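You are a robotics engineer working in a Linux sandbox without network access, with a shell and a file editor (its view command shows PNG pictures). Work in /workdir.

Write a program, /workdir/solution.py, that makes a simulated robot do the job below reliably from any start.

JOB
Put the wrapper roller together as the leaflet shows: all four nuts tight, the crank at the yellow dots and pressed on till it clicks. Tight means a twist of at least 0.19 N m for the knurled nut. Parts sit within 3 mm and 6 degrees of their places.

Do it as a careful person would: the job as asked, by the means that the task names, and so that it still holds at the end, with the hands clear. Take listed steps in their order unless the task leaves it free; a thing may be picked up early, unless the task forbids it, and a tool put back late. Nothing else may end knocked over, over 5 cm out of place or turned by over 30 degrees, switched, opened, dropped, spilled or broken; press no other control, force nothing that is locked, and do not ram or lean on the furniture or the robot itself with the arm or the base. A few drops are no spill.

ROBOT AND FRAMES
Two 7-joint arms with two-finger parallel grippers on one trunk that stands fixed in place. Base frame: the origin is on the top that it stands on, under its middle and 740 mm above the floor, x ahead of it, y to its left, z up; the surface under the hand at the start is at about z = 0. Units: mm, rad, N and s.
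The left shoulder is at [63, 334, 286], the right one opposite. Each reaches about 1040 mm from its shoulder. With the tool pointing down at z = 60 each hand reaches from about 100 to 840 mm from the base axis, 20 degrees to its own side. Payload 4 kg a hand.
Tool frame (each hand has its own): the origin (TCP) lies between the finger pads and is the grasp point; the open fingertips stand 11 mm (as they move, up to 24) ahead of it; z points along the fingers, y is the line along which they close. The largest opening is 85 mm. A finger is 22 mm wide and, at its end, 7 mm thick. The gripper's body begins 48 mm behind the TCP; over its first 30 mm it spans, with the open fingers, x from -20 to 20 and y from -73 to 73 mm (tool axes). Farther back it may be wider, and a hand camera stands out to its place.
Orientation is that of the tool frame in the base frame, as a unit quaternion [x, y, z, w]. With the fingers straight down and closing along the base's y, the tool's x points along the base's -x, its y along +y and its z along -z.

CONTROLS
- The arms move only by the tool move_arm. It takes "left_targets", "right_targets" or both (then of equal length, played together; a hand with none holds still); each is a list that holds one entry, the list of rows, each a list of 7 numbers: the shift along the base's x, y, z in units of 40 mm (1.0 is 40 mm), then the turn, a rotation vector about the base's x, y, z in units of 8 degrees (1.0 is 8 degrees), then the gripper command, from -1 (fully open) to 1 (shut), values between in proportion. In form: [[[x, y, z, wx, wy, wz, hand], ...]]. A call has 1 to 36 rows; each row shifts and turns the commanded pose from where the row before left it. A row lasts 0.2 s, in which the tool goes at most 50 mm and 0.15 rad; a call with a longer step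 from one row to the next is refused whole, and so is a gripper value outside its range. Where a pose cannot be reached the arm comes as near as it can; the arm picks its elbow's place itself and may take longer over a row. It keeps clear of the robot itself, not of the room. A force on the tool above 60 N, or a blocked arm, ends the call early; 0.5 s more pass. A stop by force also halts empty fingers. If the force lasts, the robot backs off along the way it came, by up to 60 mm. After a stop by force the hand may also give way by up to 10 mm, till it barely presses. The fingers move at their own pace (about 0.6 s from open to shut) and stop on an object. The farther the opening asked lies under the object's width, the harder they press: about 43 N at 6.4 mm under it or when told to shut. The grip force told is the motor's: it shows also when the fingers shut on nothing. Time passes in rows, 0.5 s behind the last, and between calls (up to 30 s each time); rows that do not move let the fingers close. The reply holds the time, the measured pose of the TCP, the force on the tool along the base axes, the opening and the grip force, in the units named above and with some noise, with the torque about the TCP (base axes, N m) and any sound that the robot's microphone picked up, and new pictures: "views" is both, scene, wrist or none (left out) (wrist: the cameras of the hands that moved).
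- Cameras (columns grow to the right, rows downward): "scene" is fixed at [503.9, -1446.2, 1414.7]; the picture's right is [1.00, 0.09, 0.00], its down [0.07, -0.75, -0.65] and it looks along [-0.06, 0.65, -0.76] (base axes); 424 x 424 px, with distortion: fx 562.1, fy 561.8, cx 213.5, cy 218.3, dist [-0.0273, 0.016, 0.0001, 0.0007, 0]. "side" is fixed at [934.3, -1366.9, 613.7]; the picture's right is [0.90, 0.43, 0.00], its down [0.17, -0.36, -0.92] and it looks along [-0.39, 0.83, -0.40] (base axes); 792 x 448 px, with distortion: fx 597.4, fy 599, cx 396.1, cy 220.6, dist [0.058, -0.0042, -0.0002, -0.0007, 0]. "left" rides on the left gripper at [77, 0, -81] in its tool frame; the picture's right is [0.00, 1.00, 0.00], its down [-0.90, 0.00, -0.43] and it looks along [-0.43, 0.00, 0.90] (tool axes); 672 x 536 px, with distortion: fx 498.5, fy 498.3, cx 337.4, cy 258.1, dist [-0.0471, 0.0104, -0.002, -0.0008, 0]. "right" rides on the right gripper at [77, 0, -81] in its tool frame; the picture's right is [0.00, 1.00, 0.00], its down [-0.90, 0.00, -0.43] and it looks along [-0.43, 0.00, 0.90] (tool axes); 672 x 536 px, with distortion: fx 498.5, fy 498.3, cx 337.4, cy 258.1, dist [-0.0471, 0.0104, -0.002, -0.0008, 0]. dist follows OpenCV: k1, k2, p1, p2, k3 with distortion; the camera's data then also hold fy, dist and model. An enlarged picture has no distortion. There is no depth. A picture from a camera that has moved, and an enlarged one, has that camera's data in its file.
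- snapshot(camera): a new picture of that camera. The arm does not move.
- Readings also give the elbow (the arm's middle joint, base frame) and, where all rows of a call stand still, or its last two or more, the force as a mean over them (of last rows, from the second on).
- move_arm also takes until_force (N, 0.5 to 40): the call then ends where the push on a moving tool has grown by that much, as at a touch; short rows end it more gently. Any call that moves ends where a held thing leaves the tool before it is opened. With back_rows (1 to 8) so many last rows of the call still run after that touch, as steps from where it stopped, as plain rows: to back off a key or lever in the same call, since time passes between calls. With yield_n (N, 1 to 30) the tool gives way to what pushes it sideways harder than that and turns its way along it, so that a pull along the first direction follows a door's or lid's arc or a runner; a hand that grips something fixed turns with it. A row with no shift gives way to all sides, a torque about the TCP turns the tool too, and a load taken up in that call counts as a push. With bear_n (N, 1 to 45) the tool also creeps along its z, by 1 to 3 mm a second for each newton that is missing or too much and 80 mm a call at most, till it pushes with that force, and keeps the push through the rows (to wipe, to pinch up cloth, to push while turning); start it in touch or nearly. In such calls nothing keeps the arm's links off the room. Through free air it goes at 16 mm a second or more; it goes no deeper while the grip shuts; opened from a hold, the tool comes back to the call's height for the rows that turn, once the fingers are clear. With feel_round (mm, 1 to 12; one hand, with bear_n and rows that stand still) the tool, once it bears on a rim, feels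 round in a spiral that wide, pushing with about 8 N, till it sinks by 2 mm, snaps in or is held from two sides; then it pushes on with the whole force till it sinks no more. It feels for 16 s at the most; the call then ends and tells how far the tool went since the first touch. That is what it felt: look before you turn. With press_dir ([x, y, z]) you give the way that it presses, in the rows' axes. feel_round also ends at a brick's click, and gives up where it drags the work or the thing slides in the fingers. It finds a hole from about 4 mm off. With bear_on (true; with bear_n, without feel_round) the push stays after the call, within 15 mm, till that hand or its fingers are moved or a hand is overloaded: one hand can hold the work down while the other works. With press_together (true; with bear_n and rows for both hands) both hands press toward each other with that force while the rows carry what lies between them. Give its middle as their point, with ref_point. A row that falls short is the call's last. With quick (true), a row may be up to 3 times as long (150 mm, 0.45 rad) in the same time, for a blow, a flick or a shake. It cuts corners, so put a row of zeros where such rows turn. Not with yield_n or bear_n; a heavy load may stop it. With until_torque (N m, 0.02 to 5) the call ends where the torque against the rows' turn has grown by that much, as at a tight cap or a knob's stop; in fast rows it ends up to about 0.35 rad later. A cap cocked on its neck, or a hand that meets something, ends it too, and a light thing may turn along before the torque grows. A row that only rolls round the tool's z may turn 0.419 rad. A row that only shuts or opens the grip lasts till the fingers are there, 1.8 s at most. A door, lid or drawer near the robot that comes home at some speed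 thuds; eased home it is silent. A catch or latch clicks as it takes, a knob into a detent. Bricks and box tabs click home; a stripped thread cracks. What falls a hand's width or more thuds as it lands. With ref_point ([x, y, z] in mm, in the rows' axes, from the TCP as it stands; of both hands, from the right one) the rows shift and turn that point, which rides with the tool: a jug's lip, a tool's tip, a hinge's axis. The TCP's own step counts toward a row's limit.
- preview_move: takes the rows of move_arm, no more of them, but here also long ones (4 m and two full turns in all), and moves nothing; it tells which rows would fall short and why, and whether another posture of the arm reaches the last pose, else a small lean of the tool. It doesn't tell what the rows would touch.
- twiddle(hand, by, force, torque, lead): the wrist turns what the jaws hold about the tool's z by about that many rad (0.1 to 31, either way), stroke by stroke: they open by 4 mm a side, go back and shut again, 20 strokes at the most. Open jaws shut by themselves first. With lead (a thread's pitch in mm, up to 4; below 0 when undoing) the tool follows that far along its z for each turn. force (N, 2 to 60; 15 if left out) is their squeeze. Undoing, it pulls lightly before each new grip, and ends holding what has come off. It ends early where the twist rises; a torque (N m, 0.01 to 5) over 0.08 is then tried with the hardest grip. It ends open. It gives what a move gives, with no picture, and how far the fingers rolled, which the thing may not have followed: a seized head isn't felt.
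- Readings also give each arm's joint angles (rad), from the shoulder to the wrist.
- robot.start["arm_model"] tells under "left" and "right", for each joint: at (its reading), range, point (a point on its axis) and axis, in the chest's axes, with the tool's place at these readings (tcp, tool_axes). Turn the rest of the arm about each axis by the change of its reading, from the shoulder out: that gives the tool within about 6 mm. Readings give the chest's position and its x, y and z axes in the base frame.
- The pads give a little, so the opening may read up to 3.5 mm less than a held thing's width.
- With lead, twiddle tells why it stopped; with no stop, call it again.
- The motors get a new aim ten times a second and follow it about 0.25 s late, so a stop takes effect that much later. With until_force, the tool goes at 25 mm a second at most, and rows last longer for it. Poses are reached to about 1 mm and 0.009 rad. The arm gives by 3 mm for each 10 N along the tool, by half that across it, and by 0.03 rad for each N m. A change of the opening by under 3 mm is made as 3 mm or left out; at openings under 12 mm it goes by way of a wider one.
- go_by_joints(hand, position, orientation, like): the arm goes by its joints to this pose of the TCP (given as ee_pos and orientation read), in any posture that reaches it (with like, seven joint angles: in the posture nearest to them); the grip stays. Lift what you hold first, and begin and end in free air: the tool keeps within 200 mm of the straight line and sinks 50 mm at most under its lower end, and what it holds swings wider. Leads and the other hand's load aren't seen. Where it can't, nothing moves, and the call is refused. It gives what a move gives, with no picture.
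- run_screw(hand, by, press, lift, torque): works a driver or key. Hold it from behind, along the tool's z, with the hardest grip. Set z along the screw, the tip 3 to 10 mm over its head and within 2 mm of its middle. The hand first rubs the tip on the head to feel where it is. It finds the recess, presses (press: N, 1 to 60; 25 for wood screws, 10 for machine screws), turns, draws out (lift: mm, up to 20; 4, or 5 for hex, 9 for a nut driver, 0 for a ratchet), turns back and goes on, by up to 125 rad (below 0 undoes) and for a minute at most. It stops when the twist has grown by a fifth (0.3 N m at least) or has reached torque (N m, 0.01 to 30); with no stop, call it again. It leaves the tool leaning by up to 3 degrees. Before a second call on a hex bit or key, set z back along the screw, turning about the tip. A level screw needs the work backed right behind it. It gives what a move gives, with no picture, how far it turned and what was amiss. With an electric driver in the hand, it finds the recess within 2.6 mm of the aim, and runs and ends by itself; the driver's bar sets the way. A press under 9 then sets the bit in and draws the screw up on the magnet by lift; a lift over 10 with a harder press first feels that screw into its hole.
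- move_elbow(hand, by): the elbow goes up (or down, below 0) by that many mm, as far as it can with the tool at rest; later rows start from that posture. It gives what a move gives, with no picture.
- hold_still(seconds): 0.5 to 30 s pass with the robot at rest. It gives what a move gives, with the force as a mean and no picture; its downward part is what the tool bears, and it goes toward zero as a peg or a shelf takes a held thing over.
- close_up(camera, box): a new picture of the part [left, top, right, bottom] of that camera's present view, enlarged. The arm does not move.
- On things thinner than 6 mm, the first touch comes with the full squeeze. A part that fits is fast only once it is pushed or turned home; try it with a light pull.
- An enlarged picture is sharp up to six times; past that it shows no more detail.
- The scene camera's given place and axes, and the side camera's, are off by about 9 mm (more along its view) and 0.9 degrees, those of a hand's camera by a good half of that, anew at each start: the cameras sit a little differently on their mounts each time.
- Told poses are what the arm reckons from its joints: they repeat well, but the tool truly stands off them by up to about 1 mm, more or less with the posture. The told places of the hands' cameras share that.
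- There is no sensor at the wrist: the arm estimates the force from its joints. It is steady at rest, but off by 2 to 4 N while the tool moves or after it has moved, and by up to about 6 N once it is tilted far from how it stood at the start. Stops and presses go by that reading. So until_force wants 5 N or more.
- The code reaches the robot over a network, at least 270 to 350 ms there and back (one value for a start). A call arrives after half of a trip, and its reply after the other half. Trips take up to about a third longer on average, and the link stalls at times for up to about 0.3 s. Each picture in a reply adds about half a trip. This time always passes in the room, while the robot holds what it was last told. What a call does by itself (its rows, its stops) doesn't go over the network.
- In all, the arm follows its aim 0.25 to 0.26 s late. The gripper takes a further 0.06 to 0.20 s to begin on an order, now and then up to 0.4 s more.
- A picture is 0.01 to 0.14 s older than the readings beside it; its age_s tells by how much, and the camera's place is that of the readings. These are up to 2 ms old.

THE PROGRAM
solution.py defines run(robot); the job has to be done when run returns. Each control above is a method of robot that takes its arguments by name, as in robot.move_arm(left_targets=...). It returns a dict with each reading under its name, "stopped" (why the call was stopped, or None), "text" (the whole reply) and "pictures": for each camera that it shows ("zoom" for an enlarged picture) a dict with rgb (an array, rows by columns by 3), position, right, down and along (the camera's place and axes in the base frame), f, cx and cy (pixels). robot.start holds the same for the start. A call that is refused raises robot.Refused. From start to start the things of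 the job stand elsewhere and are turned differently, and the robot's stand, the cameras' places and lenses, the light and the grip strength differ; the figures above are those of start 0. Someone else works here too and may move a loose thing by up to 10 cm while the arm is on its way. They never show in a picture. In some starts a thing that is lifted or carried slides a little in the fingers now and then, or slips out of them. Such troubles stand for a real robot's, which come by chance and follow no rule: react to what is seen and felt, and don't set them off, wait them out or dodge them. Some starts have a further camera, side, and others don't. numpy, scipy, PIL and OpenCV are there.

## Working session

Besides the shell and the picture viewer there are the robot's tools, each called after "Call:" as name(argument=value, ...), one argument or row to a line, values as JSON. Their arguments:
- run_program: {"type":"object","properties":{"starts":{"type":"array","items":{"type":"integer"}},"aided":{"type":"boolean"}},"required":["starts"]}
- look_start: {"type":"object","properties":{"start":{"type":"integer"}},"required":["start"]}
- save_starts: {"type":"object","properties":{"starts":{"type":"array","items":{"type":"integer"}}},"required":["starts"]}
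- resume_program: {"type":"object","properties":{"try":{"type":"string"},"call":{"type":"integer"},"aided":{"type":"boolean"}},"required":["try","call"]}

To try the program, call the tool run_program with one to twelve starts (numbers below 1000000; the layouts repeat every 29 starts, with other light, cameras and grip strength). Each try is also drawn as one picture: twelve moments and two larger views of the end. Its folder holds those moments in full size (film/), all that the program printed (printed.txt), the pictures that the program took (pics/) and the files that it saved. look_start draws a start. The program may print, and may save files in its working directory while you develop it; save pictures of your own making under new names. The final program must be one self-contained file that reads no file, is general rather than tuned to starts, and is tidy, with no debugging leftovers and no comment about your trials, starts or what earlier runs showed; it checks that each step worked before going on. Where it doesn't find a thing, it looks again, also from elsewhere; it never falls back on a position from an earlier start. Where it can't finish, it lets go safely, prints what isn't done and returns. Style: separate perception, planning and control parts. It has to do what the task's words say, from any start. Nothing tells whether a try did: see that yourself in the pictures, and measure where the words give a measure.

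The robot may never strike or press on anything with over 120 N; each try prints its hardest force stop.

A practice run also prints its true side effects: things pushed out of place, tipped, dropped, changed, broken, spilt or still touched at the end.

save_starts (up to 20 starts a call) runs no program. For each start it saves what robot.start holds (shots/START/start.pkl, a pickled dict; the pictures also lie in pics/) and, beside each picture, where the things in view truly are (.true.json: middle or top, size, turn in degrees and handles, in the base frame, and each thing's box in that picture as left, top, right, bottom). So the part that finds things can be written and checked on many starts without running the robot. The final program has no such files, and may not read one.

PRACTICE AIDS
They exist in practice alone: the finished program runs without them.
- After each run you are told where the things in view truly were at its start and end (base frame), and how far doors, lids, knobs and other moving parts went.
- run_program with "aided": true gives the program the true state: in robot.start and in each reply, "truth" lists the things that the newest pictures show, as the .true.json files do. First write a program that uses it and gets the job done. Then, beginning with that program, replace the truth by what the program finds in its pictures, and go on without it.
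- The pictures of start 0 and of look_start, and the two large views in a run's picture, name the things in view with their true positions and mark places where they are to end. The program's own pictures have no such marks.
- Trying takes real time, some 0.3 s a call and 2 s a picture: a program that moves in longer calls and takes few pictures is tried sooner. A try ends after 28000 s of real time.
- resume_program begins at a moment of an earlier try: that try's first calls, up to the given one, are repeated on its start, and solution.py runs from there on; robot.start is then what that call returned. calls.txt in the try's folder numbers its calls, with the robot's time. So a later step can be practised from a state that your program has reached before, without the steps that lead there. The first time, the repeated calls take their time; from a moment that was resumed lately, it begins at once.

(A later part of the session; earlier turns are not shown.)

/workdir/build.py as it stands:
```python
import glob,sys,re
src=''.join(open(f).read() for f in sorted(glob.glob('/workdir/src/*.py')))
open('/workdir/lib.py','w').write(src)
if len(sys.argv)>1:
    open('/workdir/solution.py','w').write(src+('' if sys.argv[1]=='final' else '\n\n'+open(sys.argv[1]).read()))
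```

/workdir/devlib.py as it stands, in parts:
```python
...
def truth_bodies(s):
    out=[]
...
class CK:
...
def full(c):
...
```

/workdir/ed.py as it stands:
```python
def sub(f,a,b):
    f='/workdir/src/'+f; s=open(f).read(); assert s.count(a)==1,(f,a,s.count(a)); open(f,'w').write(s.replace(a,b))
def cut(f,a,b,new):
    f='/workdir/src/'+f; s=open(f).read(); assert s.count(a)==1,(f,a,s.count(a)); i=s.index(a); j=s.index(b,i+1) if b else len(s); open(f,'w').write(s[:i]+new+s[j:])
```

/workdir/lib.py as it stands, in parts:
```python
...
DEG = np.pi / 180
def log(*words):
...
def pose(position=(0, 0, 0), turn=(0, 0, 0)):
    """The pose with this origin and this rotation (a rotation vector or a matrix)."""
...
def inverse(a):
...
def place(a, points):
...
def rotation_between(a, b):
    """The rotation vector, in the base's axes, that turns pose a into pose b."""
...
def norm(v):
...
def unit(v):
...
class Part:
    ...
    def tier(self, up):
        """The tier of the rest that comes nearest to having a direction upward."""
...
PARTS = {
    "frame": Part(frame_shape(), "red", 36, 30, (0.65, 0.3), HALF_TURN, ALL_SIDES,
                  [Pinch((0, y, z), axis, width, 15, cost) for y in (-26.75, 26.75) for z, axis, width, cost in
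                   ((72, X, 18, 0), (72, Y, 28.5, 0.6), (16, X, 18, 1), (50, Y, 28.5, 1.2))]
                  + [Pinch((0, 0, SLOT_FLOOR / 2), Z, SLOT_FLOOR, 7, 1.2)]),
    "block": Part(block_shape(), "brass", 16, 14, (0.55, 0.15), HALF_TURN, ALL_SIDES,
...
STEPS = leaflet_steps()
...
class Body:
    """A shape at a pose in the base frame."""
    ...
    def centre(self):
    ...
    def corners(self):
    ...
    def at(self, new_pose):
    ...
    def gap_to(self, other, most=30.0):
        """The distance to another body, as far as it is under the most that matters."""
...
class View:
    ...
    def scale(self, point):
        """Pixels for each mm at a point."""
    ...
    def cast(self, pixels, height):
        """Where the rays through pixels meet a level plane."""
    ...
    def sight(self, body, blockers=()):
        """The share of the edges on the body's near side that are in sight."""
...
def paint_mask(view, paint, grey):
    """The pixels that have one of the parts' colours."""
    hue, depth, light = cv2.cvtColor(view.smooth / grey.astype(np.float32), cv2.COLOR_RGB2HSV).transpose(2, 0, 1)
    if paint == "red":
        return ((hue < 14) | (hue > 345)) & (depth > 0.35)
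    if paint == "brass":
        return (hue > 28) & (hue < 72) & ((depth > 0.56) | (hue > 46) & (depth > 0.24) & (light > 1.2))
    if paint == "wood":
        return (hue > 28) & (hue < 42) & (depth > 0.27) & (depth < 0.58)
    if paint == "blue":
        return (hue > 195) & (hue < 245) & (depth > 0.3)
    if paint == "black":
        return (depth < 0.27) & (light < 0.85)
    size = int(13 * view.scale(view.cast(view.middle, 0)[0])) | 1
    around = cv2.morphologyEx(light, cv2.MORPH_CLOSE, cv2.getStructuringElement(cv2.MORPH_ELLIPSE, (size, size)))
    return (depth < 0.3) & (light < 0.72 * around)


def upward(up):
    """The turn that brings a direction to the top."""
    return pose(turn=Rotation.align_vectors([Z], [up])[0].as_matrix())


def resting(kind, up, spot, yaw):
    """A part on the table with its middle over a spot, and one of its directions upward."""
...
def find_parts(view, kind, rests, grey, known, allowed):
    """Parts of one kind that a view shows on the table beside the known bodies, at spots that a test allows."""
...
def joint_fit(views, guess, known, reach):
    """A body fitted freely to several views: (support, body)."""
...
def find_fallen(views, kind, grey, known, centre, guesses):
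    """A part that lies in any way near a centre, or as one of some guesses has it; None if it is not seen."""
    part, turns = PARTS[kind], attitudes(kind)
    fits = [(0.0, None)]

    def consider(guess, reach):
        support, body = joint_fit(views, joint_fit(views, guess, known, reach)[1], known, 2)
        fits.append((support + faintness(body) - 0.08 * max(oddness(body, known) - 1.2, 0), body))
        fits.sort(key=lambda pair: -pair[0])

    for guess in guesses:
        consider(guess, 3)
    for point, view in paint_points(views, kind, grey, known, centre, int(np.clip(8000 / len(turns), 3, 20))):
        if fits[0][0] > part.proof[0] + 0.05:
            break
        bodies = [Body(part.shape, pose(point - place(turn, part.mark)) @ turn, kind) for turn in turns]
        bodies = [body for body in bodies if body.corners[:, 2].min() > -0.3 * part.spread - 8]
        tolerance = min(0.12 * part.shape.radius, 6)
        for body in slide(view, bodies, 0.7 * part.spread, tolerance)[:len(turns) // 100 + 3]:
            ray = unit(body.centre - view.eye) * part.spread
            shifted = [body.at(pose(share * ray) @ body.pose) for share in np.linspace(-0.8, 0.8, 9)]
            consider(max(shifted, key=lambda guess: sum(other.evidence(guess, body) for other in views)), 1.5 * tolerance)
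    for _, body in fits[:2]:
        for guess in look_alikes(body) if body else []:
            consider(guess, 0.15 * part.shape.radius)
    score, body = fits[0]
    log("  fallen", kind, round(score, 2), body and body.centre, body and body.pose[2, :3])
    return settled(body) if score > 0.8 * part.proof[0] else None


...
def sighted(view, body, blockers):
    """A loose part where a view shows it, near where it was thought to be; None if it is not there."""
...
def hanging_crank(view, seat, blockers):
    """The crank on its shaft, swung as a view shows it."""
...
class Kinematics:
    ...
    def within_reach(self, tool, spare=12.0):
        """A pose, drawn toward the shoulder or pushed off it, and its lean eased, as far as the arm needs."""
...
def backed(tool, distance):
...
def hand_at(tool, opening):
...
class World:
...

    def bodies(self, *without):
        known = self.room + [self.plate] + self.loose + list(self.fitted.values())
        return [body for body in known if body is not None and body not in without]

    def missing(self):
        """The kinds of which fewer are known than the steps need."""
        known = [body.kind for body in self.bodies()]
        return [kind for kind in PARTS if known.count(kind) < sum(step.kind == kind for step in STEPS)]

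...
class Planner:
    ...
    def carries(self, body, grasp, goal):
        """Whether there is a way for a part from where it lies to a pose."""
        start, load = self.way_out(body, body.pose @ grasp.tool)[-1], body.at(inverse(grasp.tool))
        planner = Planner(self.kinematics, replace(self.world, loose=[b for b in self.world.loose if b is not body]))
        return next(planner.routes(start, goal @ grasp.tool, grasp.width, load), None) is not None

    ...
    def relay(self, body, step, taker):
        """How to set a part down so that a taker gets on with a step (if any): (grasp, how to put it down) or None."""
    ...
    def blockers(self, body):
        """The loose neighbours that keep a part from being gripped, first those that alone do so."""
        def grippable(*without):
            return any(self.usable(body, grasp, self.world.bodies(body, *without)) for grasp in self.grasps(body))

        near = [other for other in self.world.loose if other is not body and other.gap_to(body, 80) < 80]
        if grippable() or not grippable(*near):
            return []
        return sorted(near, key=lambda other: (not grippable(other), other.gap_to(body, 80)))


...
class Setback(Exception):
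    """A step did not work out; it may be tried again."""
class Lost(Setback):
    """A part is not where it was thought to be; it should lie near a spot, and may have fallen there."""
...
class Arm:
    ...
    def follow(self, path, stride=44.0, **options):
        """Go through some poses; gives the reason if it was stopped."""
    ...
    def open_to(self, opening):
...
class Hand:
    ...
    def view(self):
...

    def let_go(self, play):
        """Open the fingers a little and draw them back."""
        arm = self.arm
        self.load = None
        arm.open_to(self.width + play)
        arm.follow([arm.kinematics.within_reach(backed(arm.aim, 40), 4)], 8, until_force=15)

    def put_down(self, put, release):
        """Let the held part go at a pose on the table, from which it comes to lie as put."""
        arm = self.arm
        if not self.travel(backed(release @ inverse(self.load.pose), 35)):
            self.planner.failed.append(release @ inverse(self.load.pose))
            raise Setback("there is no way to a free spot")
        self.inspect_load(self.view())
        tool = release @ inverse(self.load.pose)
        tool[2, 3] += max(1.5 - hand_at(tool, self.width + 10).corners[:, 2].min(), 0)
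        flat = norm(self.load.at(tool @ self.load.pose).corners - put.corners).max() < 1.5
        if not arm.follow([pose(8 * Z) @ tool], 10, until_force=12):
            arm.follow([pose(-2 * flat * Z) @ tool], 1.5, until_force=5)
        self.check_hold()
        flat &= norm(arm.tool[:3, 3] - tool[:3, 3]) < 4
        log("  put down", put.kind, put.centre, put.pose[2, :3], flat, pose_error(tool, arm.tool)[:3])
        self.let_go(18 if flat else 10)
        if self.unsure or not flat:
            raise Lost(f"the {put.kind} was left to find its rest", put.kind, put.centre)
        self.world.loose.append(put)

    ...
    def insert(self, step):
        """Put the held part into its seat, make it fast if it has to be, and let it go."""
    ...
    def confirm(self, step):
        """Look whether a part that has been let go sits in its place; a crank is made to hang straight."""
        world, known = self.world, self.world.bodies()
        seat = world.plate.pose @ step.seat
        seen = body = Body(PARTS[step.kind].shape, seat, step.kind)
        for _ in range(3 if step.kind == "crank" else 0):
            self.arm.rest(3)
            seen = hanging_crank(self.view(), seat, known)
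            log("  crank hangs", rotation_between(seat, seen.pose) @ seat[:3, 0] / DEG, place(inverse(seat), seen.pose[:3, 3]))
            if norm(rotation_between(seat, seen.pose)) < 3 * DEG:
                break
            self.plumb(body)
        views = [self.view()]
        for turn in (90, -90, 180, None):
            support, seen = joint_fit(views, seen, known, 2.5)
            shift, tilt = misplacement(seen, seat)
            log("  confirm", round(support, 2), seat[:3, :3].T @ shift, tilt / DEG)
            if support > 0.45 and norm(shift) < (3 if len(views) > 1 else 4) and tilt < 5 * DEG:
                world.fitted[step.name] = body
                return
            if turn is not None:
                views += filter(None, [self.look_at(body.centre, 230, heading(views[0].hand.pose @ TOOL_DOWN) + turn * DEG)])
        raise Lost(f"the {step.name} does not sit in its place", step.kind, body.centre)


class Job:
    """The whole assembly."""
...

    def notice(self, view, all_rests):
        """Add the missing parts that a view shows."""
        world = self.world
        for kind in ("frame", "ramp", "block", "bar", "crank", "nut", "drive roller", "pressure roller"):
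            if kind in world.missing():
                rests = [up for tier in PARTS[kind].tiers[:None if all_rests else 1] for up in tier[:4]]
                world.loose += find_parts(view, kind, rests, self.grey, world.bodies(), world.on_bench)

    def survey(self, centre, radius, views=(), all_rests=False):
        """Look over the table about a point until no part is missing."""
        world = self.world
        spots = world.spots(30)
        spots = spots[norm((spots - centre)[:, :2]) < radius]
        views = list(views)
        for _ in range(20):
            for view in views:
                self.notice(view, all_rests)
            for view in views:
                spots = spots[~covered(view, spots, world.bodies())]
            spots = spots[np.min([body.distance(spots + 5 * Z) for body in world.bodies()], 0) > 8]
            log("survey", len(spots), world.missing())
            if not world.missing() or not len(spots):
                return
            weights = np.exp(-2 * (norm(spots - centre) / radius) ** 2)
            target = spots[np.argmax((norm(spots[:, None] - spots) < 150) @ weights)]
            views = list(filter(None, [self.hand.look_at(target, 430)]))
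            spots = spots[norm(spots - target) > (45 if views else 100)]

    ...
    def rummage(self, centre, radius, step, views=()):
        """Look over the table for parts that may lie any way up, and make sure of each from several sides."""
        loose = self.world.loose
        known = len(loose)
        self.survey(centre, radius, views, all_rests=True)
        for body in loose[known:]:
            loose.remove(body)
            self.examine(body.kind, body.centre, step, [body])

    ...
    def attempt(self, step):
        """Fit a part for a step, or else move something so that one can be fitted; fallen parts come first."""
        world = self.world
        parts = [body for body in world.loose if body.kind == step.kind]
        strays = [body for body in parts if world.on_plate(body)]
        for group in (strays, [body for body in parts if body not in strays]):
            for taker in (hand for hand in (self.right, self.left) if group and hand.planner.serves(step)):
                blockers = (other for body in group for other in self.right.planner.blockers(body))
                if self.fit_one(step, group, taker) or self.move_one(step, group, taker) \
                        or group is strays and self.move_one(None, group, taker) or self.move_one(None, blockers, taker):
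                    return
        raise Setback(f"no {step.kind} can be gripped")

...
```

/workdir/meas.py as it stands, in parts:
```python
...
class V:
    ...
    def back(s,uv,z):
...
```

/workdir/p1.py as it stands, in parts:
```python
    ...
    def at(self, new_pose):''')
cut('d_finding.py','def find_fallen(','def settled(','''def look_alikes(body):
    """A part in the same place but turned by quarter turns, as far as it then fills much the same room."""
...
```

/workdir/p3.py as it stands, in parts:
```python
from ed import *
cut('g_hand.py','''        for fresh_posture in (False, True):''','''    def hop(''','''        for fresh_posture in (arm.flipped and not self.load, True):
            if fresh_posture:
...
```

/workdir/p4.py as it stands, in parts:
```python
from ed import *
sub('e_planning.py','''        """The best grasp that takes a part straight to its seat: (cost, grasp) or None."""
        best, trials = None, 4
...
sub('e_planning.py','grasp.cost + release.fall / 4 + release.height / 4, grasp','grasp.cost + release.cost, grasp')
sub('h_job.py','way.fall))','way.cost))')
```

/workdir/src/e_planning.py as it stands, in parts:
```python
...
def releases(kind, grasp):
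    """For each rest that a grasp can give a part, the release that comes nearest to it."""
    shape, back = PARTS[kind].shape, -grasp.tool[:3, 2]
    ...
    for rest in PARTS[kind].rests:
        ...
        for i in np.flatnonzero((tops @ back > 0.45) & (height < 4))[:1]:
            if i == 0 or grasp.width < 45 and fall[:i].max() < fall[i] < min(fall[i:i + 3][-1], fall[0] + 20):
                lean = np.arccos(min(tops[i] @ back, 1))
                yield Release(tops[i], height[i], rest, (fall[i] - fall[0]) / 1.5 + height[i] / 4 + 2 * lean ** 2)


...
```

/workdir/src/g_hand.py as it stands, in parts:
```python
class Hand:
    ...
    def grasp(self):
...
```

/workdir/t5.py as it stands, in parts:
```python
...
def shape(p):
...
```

View /workdir/v/f.png

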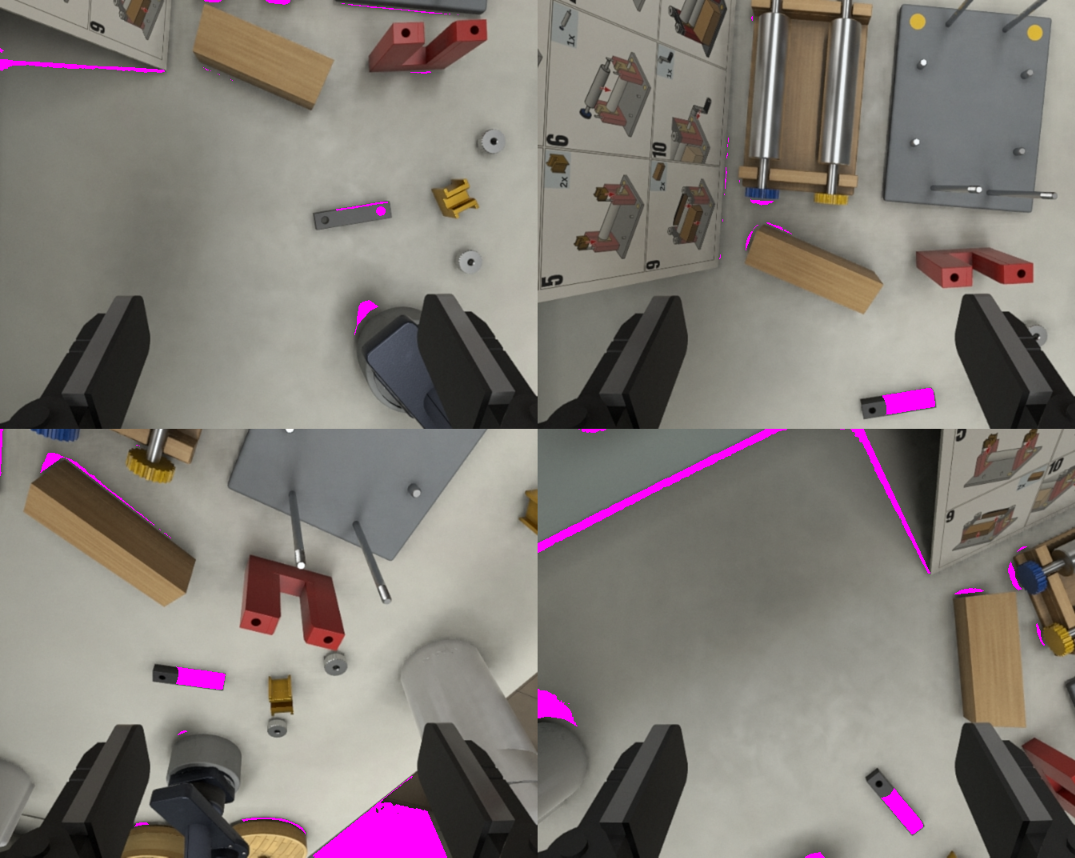

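```bash
cd /workdir; for s in 19 23 26; do grep -B7 -m1 "does not sit" runs/033_start$s/log.txt | grep -E "confirm|pushed" | cut -c1-130; done; for s in 18 23 27 50; do grep -B3 -A6 "fingers missed" runs/033_start$s/log.txt | grep -v CHECK| cut -c1-130; echo; done; grep -h "confirm" runs/033_*/log.txt | awk '{print int($2*10)}' | sort | uniq -c | tr '\n' ' '
```

```text
  pushed [ 0.29  0.44 -0.12] [ 0.26 -0.15  0.02] [-0.8 -0.8  4.3] [ 0.07 -0.07  0.2 ]
  confirm 0.28 [ 1.33  0.94 -0.21] 3.81
  confirm 0.75 [ 1.67  1.21 -0.35] 5.26
  confirm 0.66 [ 1.81  0.93 -1.08] 5.67
  confirm 0.72 [ 1.83  1.03 -1.15] 5.95
  pushed [-0.63  0.42  0.3 ] [ 0.12 -0.2   0.2 ] [-0.5  1.   2.3] [-0.1  -0.01  0.  ]
  confirm 0.38 [-2.42  0.21 -0.01] 6.02
  confirm 0.61 [-2.52 -0.27  0.73] 6.89
  confirm 0.67 [-2.44 -0.58  0.98] 7.18
  confirm 0.65 [-2.37 -0.53  1.16] 7.36
  pushed [-0.02  0.29 -0.64] [ 0.15 -0.11  0.  ] [-0.3  0.8  0.1] [-0.03 -0.18  0.04]
  confirm 0.51 [ 2.33 -1.   -1.51] 5.98
  confirm 0.81 [ 2.41 -0.88 -1.91] 6.21
  confirm 0.66 [ 2.33 -1.08 -1.21] 6.2
  confirm 0.63 [ 2.19 -1.15 -0.4 ] 6.07
STEP dotted front nut call 501
  pick nut [176.15 -74.98   6.85] off [ 1.13 -1.19 -0.  ] -0.0 support 0.84 lean 10
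  gap 16.0 0.0 [ 1.8 -1.1 -1.1]
LOST the fingers missed the nut
survey 80 ['nut']
survey 0 []
  pick nut [245.44 -70.78   6.85] off [-0.43 -0.19 -0.  ] -0.0 support 0.89 lean 0
  gap 24.8 31.6 [ 1.3  0.1 -0.6]
  load [-0.31  0.12  0.97] [-0.22 -0.9  -0.  ] 0.85 24.8

STEP upper plain block call 279
  pick block [263.17  -2.32  16.5 ] off [ 0.38 -0.42 -0.  ] 0.59 support 0.7 lean 0
  gap 17.1 0.1 [1.3 0.8 2.1]
LOST the fingers missed the block
survey 71 ['block']
survey 3 []
  pick block [176.3   10.72  16.5 ] off [ 0.06  0.67 -0.  ] 0.3 support 0.73 lean 0
  gap 25.8 25.8 [ 0.3 -0.8  1.6]
  load [-0.5   0.05  0.41] [ 0.04 -0.55 -0.09] 0.77 25.8

STEP lower plain block call 106
  pick block [ 510.9 -474.7   16.5] off [ 0.74  0.87 -0.  ] -1.02 support 0.75 lean 0
  gap 17.7 0.1 [-1.5  1.6 -0.5]
LOST the fingers missed the block
survey 82 ['block']
survey 5 ['block']
survey 2 []
  pick block [ 436.55 -434.13   16.5 ] off [ 0.77 -0.51 -0.  ] -0.69 support 0.75 lean 0
  gap 25.8 32.0 [ 0.9 -0.1 -2.6]

  put down ramp [ 509.46 -409.85   29.  ] [0. 0. 1.] True [ 0.98 -0.29  0.68]
  pick bar [ 633.4  -295.41    6.  ] off [-0.98  1.08  0.  ] -0.05 support 0.95 lean 0
  gap 8.8 0.2 [-1.6  0.5  0.6]
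LOST the fingers missed the bar
survey 73 ['bar']
survey 0 []
  pick bar [ 717.43 -275.28    6.  ] off [0.39 0.44 0.  ] -0.77 support 0.97 lean 0
  gap 18.0 28.1 [-1.   1.1 -0.3]
  load [-0.02 -0.15 -0.45] [ 0.02 -0.18  0.17] 0.94 18.0

      3 2      10 3       9 4       2 5      21 6      53 7      91 8      24 9 
```

```bash
cd /workdir; export OMP_NUM_THREADS=1 OPENBLAS_NUM_THREADS=1; cat > /tmp/p.py <<'E'
import sys; sys.path.insert(0,'/workdir')
from ed import *
cut('h_job.py','    def notice(','    def survey(','''    def notice(self, view, all_rests):
        """Add the missing parts that a view shows; they oust those that it should show and does not."""
        world = self.world
        doubtful = [body for body in world.loose for others in [world.bodies(body)]
                    if view.sight(body, others) > 0.7 and not sighted(view, body, others)]
        for kind in ("frame", "ramp", "block", "bar", "crank", "nut", "drive roller", "pressure roller"):
            if kind in world.missing(*doubtful):
                rests = [up for tier in PARTS[kind].tiers[:None if all_rests else 1] for up in tier[:4]]
                world.loose += find_parts(view, kind, rests, self.grey, world.bodies(*doubtful), world.on_bench)
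        for body in doubtful:
            ousted = body.kind not in world.missing(*doubtful) or any(map(body.overlaps, world.loose_but(*doubtful)))
            log("  doubtful", body.kind, body.centre, ousted)
            if ousted:
                world.loose.remove(body)

''')
sub('e_planning.py','''    def bodies(self, *without):
''','''    def loose_but(self, *without):
        return [body for body in self.loose if body not in without]

    def bodies(self, *without):
''')
sub('e_planning.py','''    def missing(self):
        """The kinds of which fewer are known than the steps need."""
        known = [body.kind for body in self.bodies()]''','''    def missing(self, *without):
        """The kinds of which fewer are known than the steps need."""
        known = [body.kind for body in self.bodies(*without)]''')
sub('e_planning.py','loose=[b for b in self.world.loose if b is not body]','loose=self.world.loose_but(body)')
sub('e_planning.py','near = [other for other in self.world.loose if other is not body and other.gap_to(body, 80) < 80]','near = [other for other in self.world.loose_but(body) if other.gap_to(body, 80) < 80]')
sub('h_job.py','''        loose = self.world.loose
        known = len(loose)
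        self.survey(centre, radius, views, all_rests=True)
        for body in loose[known:]:
            loose.remove(body)
''','''        known = self.world.loose_but()
        self.survey(centre, radius, views, all_rests=True)
        for body in self.world.loose_but(*known):
            self.world.loose.remove(body)
''')
cut('d_finding.py','''    if paint == "black":''','''def upward''','''    size = int((30 if paint == "black" else 13) * view.scale(view.cast(view.middle, 0)[0])) | 1
    window = cv2.getStructuringElement(cv2.MORPH_RECT if paint == "black" else cv2.MORPH_ELLIPSE, (size, size))
    around = cv2.morphologyEx(light, cv2.MORPH_CLOSE, window)
    if paint == "black":
        return (depth < 0.27) & (light < np.maximum(0.85, 0.62 * around))
    return (depth < 0.3) & (light < 0.72 * around)


''')
sub('d_finding.py','score > 0.8 * part.proof[0]','score > 0.9 * part.proof[0]')
sub('h_job.py','''        raise Setback(f"no {step.kind} can be gripped")''','''        world.loose.remove(parts[0])
        world.mirages.append(parts[0].centre)
        raise Lost(f"the {step.kind} can't be gripped where it lies", step.kind, parts[0].centre)''')
sub('g_hand.py','''    def let_go(self, play):
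        """Open the fingers a little and draw them back."""
        arm = self.arm
        self.load = None
        arm.open_to(self.width + play)
        arm.follow([arm.kinematics.within_reach(backed(arm.aim, 40), 4)], 8, until_force=15)
''','''    def let_go(self, play, aside=(0, 0, 0)):
        """Open the fingers a little and draw them back, first aside if they are to tip the part over."""
        arm = self.arm
        self.load = None
        arm.open_to(self.width + play)
        path = [backed(pose(aside) @ arm.aim, distance) for distance in (0, 40)]
        arm.follow([arm.kinematics.within_reach(tool, 4) for tool in path], 8, until_force=15)
''')
sub('g_hand.py','''        self.let_go(18 if flat else 10)
''','''        fall = rotation_between(release, put.pose)
        self.let_go(18 if flat else 10, 20 * unit(np.cross(fall, Z)) * (norm(fall) > 5 * DEG))
''')
sub('g_hand.py','''        seen = body = Body(PARTS[step.kind].shape, seat, step.kind)
''','''        guess = body = Body(PARTS[step.kind].shape, seat, step.kind)
''')
sub('g_hand.py','''            seen = hanging_crank(self.view(), seat, known)
            log("  crank hangs", rotation_between(seat, seen.pose) @ seat[:3, 0] / DEG, place(inverse(seat), seen.pose[:3, 3]))
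            if norm(rotation_between(seat, seen.pose)) < 3 * DEG:''','''            guess = hanging_crank(self.view(), seat, known)
            log("  crank hangs", rotation_between(seat, guess.pose) @ seat[:3, 0] / DEG, place(inverse(seat), guess.pose[:3, 3]))
            if norm(rotation_between(seat, guess.pose)) < 3 * DEG:''')
sub('g_hand.py','support, seen = joint_fit(views, seen, known, 2.5)','support, seen = joint_fit(views, guess, known, 2.5)')
E
python3 /tmp/p.py; python3 build.py; cat e_drop.py; cat > t13.py <<'E'
from devlib import *
import lib,sys,time
# replay the first survey's pictures through Job.notice
lib.log=lambda *w:print('    ',*w)
for run in sys.argv[1:]:
    c=CK(run+'/ck_0.pkl'); full(c); n=sum('snapshot' in l for l in open(c.dir+'/calls.txt') if int(l.split()[0])<=c.d['n'])
    fs=sorted(glob.glob(c.dir+'/pics/*_right.png'))[2:n+1]; old=c.world.loose; c.world.loose=[b for b in old if 'roller' in b.kind]
    J=Job.__new__(Job); J.world=c.world; J.grey=c.grey; t0=time.time()
    for i,f in enumerate(fs):
        J.notice(c.view(f),False)
        if not J.world.missing() and i>5: break
    T=truth_bodies(int(run.split('start')[1])); 
    print(run,i+1,len(fs),J.world.missing(),len(J.world.loose),'odd',[(b.kind,b.centre.round()) for b in J.world.loose if not any(o.kind==b.kind and norm(o.centre-b.centre)<4 for o in old)],round(time.time()-t0),flush=True)
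E
(timeout 550 python3 t13.py 033_start14 033_start12 033_start15 033_start16 033_start18 033_start19 > /tmp/o1 2>&1 &  timeout 550 python3 t13.py 033_start22 033_start23 033_start24 033_start26 033_start27 033_start50 > /tmp/o2 2>&1; wait); cat /tmp/o1 /tmp/o2
```

```text
rng=np.random.default_rng(START); w=job.world; h=job.right; P=h.planner
kinds=CFG['drop_kinds']; k0=START%len(kinds)
for n in range(CFG['drops']):
    kind=kinds[(k0+n)%len(kinds)]; step=next(s for s in STEPS if s.kind==kind)
    try:
        c=[(g.cost,i,b,g) for i,b in enumerate(w.loose) if b.kind==kind for g in itertools.islice(filter(None,(P.usable(b,g,w.bodies(b)) for g in P.grasps(b))),1)]
        if not c: log('BENCH no',kind); continue
        _,_,b,g=min(c); log('BENCH',n,kind,'call',robot.n); h.pick(b,g)
        held=h.load.at(h.arm.tool@h.load.pose); spots=[p for p in itertools.islice(P.free_spots(held,P),12) if place(inverse(w.plate.pose),p)[1]>-130 and abs(place(inverse(w.plate.pose),p)[0])<300] or [next(P.free_spots(held,P))]
        for _ in range(200):
            tool=tool_pose(spots[rng.integers(min(3,len(spots)))],rng.uniform(0,6.3),rng.uniform(-0.9,0.9))@spin(X,rng.uniform(-0.9,0.9))
            tool[2,3]+=rng.uniform(10,40)+60*(kind=='nut')-min(h.load.at(tool@h.load.pose).corners[:,2].min(),hand_at(tool,85).corners[:,2].min())
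            if -0.5>tool[2,2]>-0.75 and P.effort(tool)<0.3 and P.room_for(tool,85,w.bodies(),h.load)>15 and h.travel(tool): break
        spot=place(h.arm.tool@h.load.pose,h.load.shape.centre); h.load=None; h.arm.open_to(85); clue=Lost('dropped',kind,spot)
    except Lost as lost: log('LOST',lost); clue=lost
    except Setback as e: log('SETBACK',e); clue=None
    for _ in range(10):
        try:
            job.set_aside()
            if clue:
                lost,clue=clue,None; job.search(lost,step)
                log('  TRUTH',[(t['centre']) for t in robot.truth if NAME.get(t['name'])==kind])
                if kind in w.missing(): log('BENCH NOT FOUND'); job.hunt(step)
            bad=[b for b in w.loose if b.kind==kind and (tilt_of(b)>0.1 or b.corners[:,2].min()>3)]
            if not bad: log('BENCH DONE' if kind not in w.missing() else 'BENCH FAIL missing',kind); break
            plan=P.relay(bad[0],step,P)
            if not plan: save(job,robot,'b%d'%robot.n); log('BENCH FAIL no plan',kind); break
            log('  RELAY w',plan[0].width,'to',plan[1][0].pose[2,:3],'tip',norm(rotation_between(plan[1][1],plan[1][0].pose))/DEG)
            h.pick(bad[0],plan[0]); h.put_down(*plan[1])
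            b=w.loose.pop(); clue=Lost('check',kind,b.centre)
        except Lost as lost: log('LOST',lost); clue=lost
        except Setback as e: log('SETBACK',e)
    else: log('BENCH FAIL loop',kind)
       doubtful nut [169.35 -27.46   6.85] False
       doubtful nut [169.35 -27.46   6.85] True
033_start14 19 40 [] 17 odd [('bar', array([153., -51.,   6.])), ('nut', array([ 414., -642.,    7.]))] 23
033_start12 8 8 [] 17 odd [] 17
033_start15 8 8 [] 17 odd [] 12
033_start16 8 8 [] 17 odd [] 14
033_start18 15 15 [] 17 odd [] 34
033_start19 9 9 [] 17 odd [] 14
033_start22 9 9 [] 17 odd [] 17
033_start23 19 19 [] 17 odd [] 60
033_start24 11 11 [] 17 odd [] 11
033_start26 9 9 [] 17 odd [] 12
033_start27 9 9 [] 17 odd [] 14
033_start50 10 10 [] 17 odd [] 18
```

```bash
cd /workdir; export OMP_NUM_THREADS=1 OPENBLAS_NUM_THREADS=1; cat > /tmp/p.py <<'E'
import sys; sys.path.insert(0,'/workdir')
from ed import *
cut('d_finding.py','''    if paint == "black":
        return (depth''','''def upward''','''    return (depth < 0.3) & (light < np.maximum(0.72 * around, 0.85 * (paint == "black")))


''')
E
python3 /tmp/p.py; python3 build.py; (timeout 550 python3 t13.py 033_start14 033_start12 033_start15 033_start16 033_start18 033_start19 > /tmp/o1 2>&1 &  timeout 550 python3 t13.py 033_start22 033_start23 033_start24 033_start26 033_start27 033_start50 > /tmp/o2 2>&1; wait); cat /tmp/o1 /tmp/o2; grep -A1 "left to find" runs/033_start19/log.txt | grep CHECK | head -3; grep -B8 -m2 "left to find" runs/033_start19/log.txt | tail -9 | cut -c1-140
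```

```text
       doubtful nut [169.35 -27.46   6.85] False
       doubtful nut [169.35 -27.46   6.85] True
033_start14 19 40 [] 17 odd [('bar', array([153., -51.,   6.])), ('nut', array([ 414., -642.,    7.]))] 27
033_start12 8 8 [] 17 odd [] 20
033_start15 8 8 [] 17 odd [] 15
033_start16 8 8 [] 17 odd [] 19
033_start18 15 15 [] 17 odd [] 44
033_start19 9 9 [] 17 odd [] 19
033_start22 9 9 [] 17 odd [] 17
033_start23 19 19 [] 17 odd [] 72
033_start24 11 11 [] 17 odd [] 15
033_start26 9 9 [] 17 odd [] 17
033_start27 9 9 [] 17 odd [] 20
033_start50 10 10 [] 17 odd [] 23
== CHECKPOINT e509 call 509 t 957.2 real 713
== CHECKPOINT e547 call 547 t 1037.0 real 757
== CHECKPOINT e584 call 584 t 1108.2 real 793
  fallen bar 0.78 [ 370.87 -512.54    9.8 ] [1.   0.01 0.  ]
  examined [ -81.14 -172.69  -99.37] 101.96
  RELAY bar right [ 395.32 -544.88    6.  ]
  pick bar [ 370.71 -512.55    9.  ] off [-0.17 -0.01 -0.  ] 0.18 support 0.95 lean 0
  gap 12.0 29.6 [ 0.9  0.5 -1.8]
   elbow 46.34 [-0.6   0.96  0.78  1.8  -1.07  1.47 -1.73] [-0.88  0.84  0.32  1.79 -0.85  1.19 -1.92] [-0.1  0.5 -0.1] None
  load [-0.82 -0.22  0.38] [ 0.14 -0.79  0.08] 0.99 12.0
  put down bar [ 395.32 -544.88    6.  ] [ 0.  0. -1.] False [0.94 1.44 1.02]
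LOST the bar was left to find its rest
```

```bash
cd /workdir; cp cfg.json cfg_bench.json; echo '{"resume":"033_start19/ck_e509.pkl","steps":10}' > cfg.json; python3 build.py x_dev.py
```

```text
(no output)
```

Call:
resume_program(
  try="033_start19",
  call=509,
)

```text
start 19: the program ran to its end; ended at 1477 s after 262 calls; force stops 0; side effects: none; picture: runs/034_start19/film.png
truly, at the start (base frame, mm): side frame middle [230.0, -209.0, 44.0], turned -42.0 degrees; bridge bar middle [102.0, -61.0, 6.0], turned 102.0 degrees; bearing block middle [228.0, -87.0, 17.0], turned 84.0 degrees; bearing block middle [305.0, -152.0, 17.0], turned -165.0 degrees; dough ramp middle [346.0, -18.0, 29.0], turned 150.0 degrees; side frame middle [329.0, -414.0, 44.0], turned -40.0 degrees; bridge bar middle [388.0, -513.0, 6.0], turned 110.0 degrees; bearing block middle [562.0, -427.0, 17.0], turned 78.0 degrees; bearing block middle [804.0, -294.0, 17.0], turned 64.0 degrees; dough ramp middle [501.0, -564.0, 29.0], turned -115.0 degrees; drive roller middle [526.0, -218.0, 29.0], turned 46.0 degrees; pressure roller middle [567.0, -161.0, 29.0], turned 46.0 degrees; knurled nut middle [135.0, -218.0, 7.0], turned 146.0 degrees; knurled nut middle [128.0, -154.0, 7.0], turned -91.0 degrees; knurled nut middle [652.0, -441.0, 7.0], turned 110.0 degrees; knurled nut middle [573.0, -489.0, 7.0], turned 51.0 degrees
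truly, at the end (base frame, mm): side frame middle [453.0, -339.0, 58.0], turned -45.0 degrees; bridge bar middle [452.0, -340.0, 109.0], turned 135.0 degrees; bearing block middle [332.0, -219.0, 86.0], turned -45.0 degrees; bearing block middle [454.0, -339.0, 53.0], turned 135.0 degrees; dough ramp middle [346.0, -18.0, 29.0], turned 150.0 degrees; side frame middle [333.0, -219.0, 58.0], turned -45.0 degrees; bridge bar middle [333.0, -219.0, 109.0], turned -45.0 degrees; bearing block middle [333.0, -219.0, 53.0], turned 135.0 degrees; bearing block middle [453.0, -339.0, 86.0], turned 135.0 degrees; dough ramp middle [501.0, -564.0, 29.0], turned -115.0 degrees; drive roller middle [398.0, -284.0, 62.0], turned 45.0 degrees; pressure roller middle [390.0, -276.0, 95.0], turned 45.0 degrees; knurled nut middle [135.0, -218.0, 7.0], turned 146.0 degrees; knurled nut middle [128.0, -154.0, 7.0], turned -91.0 degrees; knurled nut middle [652.0, -441.0, 7.0], turned 110.0 degrees; knurled nut middle [573.0, -489.0, 7.0], turned 51.0 degrees
```

```bash
cd /workdir; cut -c1-130 runs/034_start19/log.txt | grep -v -E "CHECK|stopped|plate|line up" | head -70
```

```text
STEP dotted bar call 509
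survey 687 ['bar']
survey 563 []
  fallen bar 0.81 [ 370.85 -512.39   10.04] [ 1.  0. -0.]
  examined [ -81.16 -172.54  -99.37] 101.91
  RELAY bar right [ 395.32 -544.88    6.  ]
  pick bar [ 370.79 -512.54    9.  ] off [-0.05 -0.15 -0.  ] 0.05 support 0.95 lean 0
  gap 12.0 29.6 [ 0.  -0.9  0.1]
   elbow 45.34 [-0.61  0.96  0.77  1.81 -1.07  1.45 -1.73] [-0.89  0.84  0.3   1.78 -0.83  1.18 -1.94] [ 0.1 -0.4  0.2] None
  load [-0.25 -0.23  1.08] [-0.07 -1.27  0.08] 0.97 12.0
  put down bar [ 395.32 -544.88    6.  ] [ 0.  0. -1.] False [ 0.95  0.25 -0.5 ]
LOST the bar was left to find its rest
  fallen bar 0.79 [ 400.97 -538.31    9.53] [ 1.   -0.01  0.  ]
  examined [ -51.04 -198.47  -99.37] 110.88
  RELAY bar right [ 345.86 -495.35    6.  ]
  pick bar [ 400.59 -538.28    9.  ] off [-0.38  0.04 -0.  ] -0.2 support 0.95 lean 0
  gap 12.0 27.8 [-0.6 -0.9 -2. ]
  load [-0.49 -0.22  0.69] [ 0.14 -1.21  0.08] 0.98 12.0
  put down bar [ 345.86 -495.35    6.  ] [ 0.  0. -1.] False [-0.53  0.94 -1.82]
LOST the bar was left to find its rest
  fallen bar 0.78 [ 349.84 -487.64   10.16] [-1. -0.  0.]
  examined [-102.17 -147.79  -99.37] 111.42
  RELAY bar right [ 370.59 -520.11    6.  ]
  pick bar [ 349.68 -487.54    9.  ] off [-0.17  0.1   0.  ] -0.04 support 0.96 lean 0
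  gap 12.0 31.0 [-2.1 -0.8 -1.7]
LOST the bar slipped out of the fingers
  fallen bar 0.8 [ 405.93 -481.3     9.25] [-1.    0.01 -0.  ]
  examined [ -46.09 -141.45  -99.37] 91.12
  RELAY bar right [ 370.59 -520.11    6.  ]
  pick bar [ 405.29 -481.23    9.  ] off [-0.64  0.07 -0.  ] 0.03 support 0.95 lean 0
  gap 12.0 30.0 [-1.3  0.4 -0.5]
   elbow 40.66 [-0.67  1.1  -0.65  1.34  0.63  1.62  1.45] [-0.43  1.   -0.17  1.35  0.32  1.48  1.72] [ 0.  -0.2  0.4] None
  load [-0.55 -0.21  0.86] [-0.12 -0.8   0.11] 0.96 12.0
  put down bar [ 370.59 -520.11    6.  ] [ 0.  0. -1.] False [-0.01  0.49 -1.09]
LOST the bar was left to find its rest
  fallen bar 0.81 [ 361.57 -520.73    9.77] [ 1.   -0.01 -0.02]
  examined [ -90.44 -180.88  -99.37] 98.42
  RELAY bar right [ 395.32 -544.88    6.  ]
  pick bar [ 361.63 -520.34    9.  ] off [0.06 0.39 0.  ] -0.09 support 0.94 lean 0
  gap 12.0 30.6 [-0.8 -0.3 -1.7]
  load [-0.04 -0.21  0.93] [-0.1  -0.79  0.13] 0.96 12.0
  put down bar [ 395.32 -544.88    6.  ] [ 0.  0. -1.] False [ 0.51 -0.79 -1.05]
LOST the bar was left to find its rest
  fallen bar 0.8 [ 400.   -539.03   10.91] [1.   0.05 0.03]
  examined [ -52.02 -199.18  -97.46] 111.85
  RELAY bar right [ 345.86 -495.35    6.  ]
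  pick bar [ 400.38 -539.4    10.91] off [ 0.38 -0.37 -0.  ] -0.01 support 0.9 lean 2
  gap 12.0 31.7 [ 0.3 -2.  -1.5]
LOST the bar slipped out of the fingers
  fallen bar 0.89 [ 382.01 -530.03    6.5 ] [-0.06 -0.   -1.  ]
  examined [ -70.   -190.18 -102.37] 54.36
  pick bar [ 381.88 -529.87    6.  ] off [-0.13  0.16 -0.  ] -0.01 support 0.96 lean 0
  gap 17.9 32.0 [ 1.  -0.3 -2.8]
  load [-0.06 -0.27  0.26] [0.01 1.25 0.05] 0.65 17.9
  load [-0.06 -0.01 -0.01] [-0.01 -0.11 -0.04] 0.65 17.9
  pushed [-0.53  0.37  0.83] [-0.15 -0.2   0.42] [-1.   0.3  0.4] [-0.09 -0.19  0.21]
  confirm 0.69 [ 0.02 -0.52  0.15] 0.97
```

```bash
cd /workdir; export OMP_NUM_THREADS=1 OPENBLAS_NUM_THREADS=1; cat > /tmp/f.py <<'E'
import sys; sys.path.insert(0,'/workdir')
from devlib import *
c=CK('033_start19/ck_e509.pkl'); P=full(c); step=STEPS[9]
b=resting('bar',X,np.array([370.8,-512.5,0]),0.7); c.world.loose.append(b)
g,(put,there)=P.relay(b,step,P); t=there@g.tool; fall=rotation_between(there,put.pose); d=unit(np.cross(fall,Z))
print(norm(fall)/DEG,'lean',np.arccos(-t[2,2])/DEG,'d',d,'toolz',t[:3,2],'tooly',t[:3,1],b.at(there).corners[:,2].min())
im=np.full((500,700,3),255,np.uint8)
def dr(body,col):
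    for pc in body.shape.pieces:
        p=place(body.pose,pc)-put.centre*(1,1,0); q=np.c_[200+6*p@d,480-6*p[:,2]].astype(np.int32); cv2.polylines(im,[cv2.convexHull(q)],True,col,1)
dr(b.at(there),(0,0,255)); dr(hand_at(t,12),(0,0,0)); dr(hand_at(t,22),(0,160,0)); cv2.line(im,(0,480),(700,480),(255,0,0))
cv2.imwrite('v/f.png',im)
E
timeout 200 python3 /tmp/f.py;  awk '$1>=535&&$1<=570' runs/034_start19/trace.txt | cut -c1-50,100-170 | sed -n 1,40p
```

```text
50.99999999999996 lean 39.00000000000005 d [-0.5  -0.87  0.  ] toolz [ 0.31  0.55 -0.78] tooly [-0.39 -0.67 -0.63] 2.959714138952183
535 move_arm 1000.9 [372.2, -511.9, 33.0] [-0.349,0 [-0.3, -1.1, -0.5] None
536 move_arm 1002.4 [372.3, -512.0, 32.9] [-0.36, 1 [-0.5, -0.6, -1.1] None
537 move_arm 1003.9 [371.8, -511.6, 33.1] [-0.36, 1 [-0.4, -0.6, -1.2] None
538 move_arm 1005.5 [371.8, -511.2, 33.1] [-0.367,.6 [0.0, -0.9, 0.1] None
539 move_arm 1006.8 [371.4, -511.9, 37.9] [-0.358,29.0 [-0.5, -0.9, -2.5] None
540 move_arm 1008.0 [371.8, -511.5, 59.9] [-0.33, 9.3 [-1.2, -1.0, -4.0] None
542 move_arm 1016.5 [376.6, -574.5, 59.9] [-0.6, 09.2 [-0.4, 1.9, -0.7] None
543 move_arm 1017.8 [377.1, -575.8, 58.6] [-0.607, 28.9 [0.8, 1.2, -0.4] None
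544 move_elbow 1019.9 [377.2, -576.2, 58.8] [-0.89.0 29.5 [0.9, 1.6, -1.2] None
545 hold_still 1021.2 [377.3, -576.1, 58.6] [-0.890 29.3 [0.8, 1.6, -1.2] None
547 move_arm 1024.1 [388.5, -557.4, 40.0] [-0.855,28.8 [-1.1, 0.4, -1.0] None
548 move_arm 1026.2 [388.9, -558.0, 32.5] [-0.859, 28.7 [-0.2, 1.4, -0.8] None
549 move_arm 1027.7 [388.9, -558.1, 32.6] [-0.857,0.1 [0.0, 1.7, -0.5] None
550 move_arm 1030.9 [366.9, -597.2, 63.6] [-0.913,0.0 [-0.1, 1.6, -1.5] None
551 move_arm 1036.3 [366.2, -597.6, 174.0] [-0.8780.0 [1.5, -0.2, 0.0] None
553 move_arm 1040.4 [377.2, -559.2, 248.4] [-0.297 0.0 [-0.1, -0.6, -1.4] None
554 move_arm 1042.3 [377.1, -559.3, 248.4] [-0.297 0.1 [-0.1, -0.6, -1.5] None
555 hold_still 1043.8 [377.1, -559.3, 248.4] [-0.2.1 0.0 [0.0, -0.6, -1.2] None
558 move_arm 1047.3 [390.1, -567.8, 247.8] [-0.3790.1 [-2.5, 0.5, -1.0] None
559 hold_still 1048.7 [390.2, -567.8, 247.9] [-0.3.1 0.1 [-2.4, 0.6, -1.2] None
562 move_arm 1055.0 [414.0, -530.0, 248.5] [-0.9021 0.0 [0.4, 0.1, -2.0] None
563 hold_still 1056.3 [414.0, -530.0, 248.5] [-0.95.1 0.0 [0.4, 0.0, -2.0] None
565 move_arm 1066.2 [414.0, -530.0, 248.5] [-0.9020 0.0 [0.4, 0.1, -2.2] None
567 move_arm 1071.0 [400.5, -537.4, 95.8] [-0.572,0.1 [-0.1, 1.2, 0.2] None
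568 hold_still 1072.4 [400.8, -537.7, 96.1] [-0.570 0.0 [0.4, 1.0, 0.1] None
```

View /workdir/v/f.png

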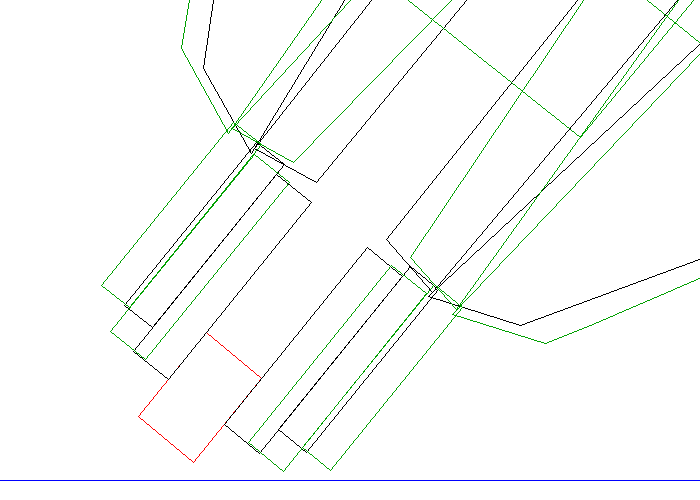

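```bash
cd /workdir; export OMP_NUM_THREADS=1 OPENBLAS_NUM_THREADS=1; cat > /tmp/p.py <<'E'
import sys; sys.path.insert(0,'/workdir')
from ed import *
sub('e_planning.py','''            if i == 0 or grasp.width < 45 and fall[:i].max() < fall[i] < min(fall[i:i + 3][-1], fall[0] + 20):
''','''            past_balance = np.all(np.diff(fall[:i + 5 + int(height[i])]) > 0)
            if i == 0 or past_balance and grasp.width < 45 and fall[i] < fall[0] + 22:
''')
sub('g_hand.py','''    def let_go(self, play, aside=(0, 0, 0)):
        """Open the fingers a little and draw them back, first aside if they are to tip the part over."""''','''    def let_go(self, play):
        """Open the fingers a little and draw them back."""''')
sub('g_hand.py','''        path = [backed(pose(aside) @ arm.aim, distance) for distance in (0, 40)]
        arm.follow([arm.kinematics.within_reach(tool, 4) for tool in path], 8, until_force=15)
''','''        arm.follow([arm.kinematics.within_reach(backed(arm.aim, 40), 4)], 8, until_force=15)
''')
sub('g_hand.py','''        fall = rotation_between(release, put.pose)
        self.let_go(18 if flat else 10, 20 * unit(np.cross(fall, Z)) * (norm(fall) > 5 * DEG))
''','''        self.let_go(18 if flat else 10)
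''')
E
python3 /tmp/p.py; python3 build.py; (timeout 280 python3 t9.py 1 bar,nut,bar,nut,frame | cut -c1-220) > /tmp/o1 & (timeout 280 python3 t9.py 2 ramp,block,bar,nut | cut -c1-220) > /tmp/o2; wait; cat /tmp/o1 /tmp/o2 | grep -v "s direct"
```

```text
bar [-0. -0. -1.] 7 6s relay[w18 lean 10->10 tip 0 h0.0 up [ 0.  0. -1.]] direct 0
bar [1. 0. 0.] 6 1s relay[w12 lean 10->54 tip 36 h3.7 up [ 0.  0. -1.]] direct 0
bar [-1. -0. -0.] 13 1s relay[w12 lean 10->54 tip 36 h3.7 up [ 0.  0. -1.]] direct 0
nut [1. 0. 0.] 7 1s relay[w25 lean 31->50 tip 30 h0.0 up [0. 0. 1.]] direct 0
bar [1. 0. 0.] 5 1s relay[w12 lean 10->54 tip 36 h3.7 up [ 0.  0. -1.]] direct 0
bar [-1. -0. -0.] 13 1s relay[w12 lean 10->54 tip 36 h3.7 up [ 0.  0. -1.]] direct 0
nut [1. 0. 0.] 20 1s relay[w25 lean 31->50 tip 30 h0.0 up [0. 0. 1.]] direct 0
frame [1. 0. 0.] 2 1s relay[w28 lean 32->58 tip 0 h0.0 up [0. 0. 1.]] direct 0
frame [0. 1. 0.] 7 2s relay[w18 lean 20->61 tip 9 h0.0 up [0. 0. 1.]] direct 0
frame [-0. -1. -0.] 2 0s relay[w18 lean 45->45 tip 0 h0.0 up [0. 0. 1.]] direct 0
frame [-1. -0. -0.] 21 1s relay[w28 lean 32->58 tip 0 h0.0 up [0. 0. 1.]] direct 0
frame [-0. -0. -1.] 3 2s relay[w18 lean 45->45 tip 0 h0.0 up [0. 1. 0.]] relay[w18 lean 32->58 tip 0 h0.0 up [0. 0. 1.]] direct 0
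ramp [1. 0. 0.] 3 2s relay[w40 lean 32->58 tip 0 h0.0 up [0. 0. 1.]] direct 0
ramp [-1. -0. -0.] 10 1s relay[w40 lean 45->45 tip 0 h0.0 up [0. 0. 1.]] direct 0
ramp [0. 1. 0.] 10 2s relay[w58 lean 32->58 tip 0 h0.0 up [1. 0. 0.]] relay[w40 lean 45->45 tip 0 h0.0 up [0. 0. 1.]] direct 0
ramp [-0. -1. -0.] 6 2s relay[w55 lean 45->45 tip 0 h0.0 up [-1.  0.  0.]] relay[w40 lean 32->58 tip 0 h0.0 up [0. 0. 1.]] direct 0
ramp [-0.   0.5 -0.9] 9 44s FAIL [('cradle', 58), ('plate', 6), ('frame', 5), ('block', 9), ('drive roller', 16), ('block', 37), ('pressure roller', 44), ('ramp', 44)]
block [1. 0. 0.] 2 1s relay[w33 lean 0->63 tip 27 h0.0 up [0. 0. 1.]] direct 0
block [0. 1. 0.] 3 1s relay[w26 lean 45->45 tip 0 h0.0 up [0. 0. 1.]] direct 0
block [-0. -1. -0.] 6 2s relay[w26 lean 10->53 tip 27 h0.0 up [0. 0. 1.]] direct 0
block [-1. -0. -0.] 1 1s relay[w33 lean 45->45 tip 0 h0.0 up [0. 0. 1.]] direct 0
block [-0. -0. -1.] 0 1s relay[w26 lean 45->45 tip 0 h0.0 up [ 0. -1.  0.]] relay[w26 lean 45->45 tip 0 h0.0 up [0. 0. 1.]] direct 0
bar [1. 0. 0.] 21 1s relay[w12 lean 10->57 tip 33 h2.8 up [ 0.  0. -1.]] direct 0
bar [-1. -0. -0.] 11 2s relay[w12 lean 10->57 tip 33 h2.8 up [ 0.  0. -1.]] direct 0
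nut [1. 0. 0.] 13 1s relay[w25 lean 30->51 tip 39 h0.3 up [0. 0. 1.]] direct 0
```

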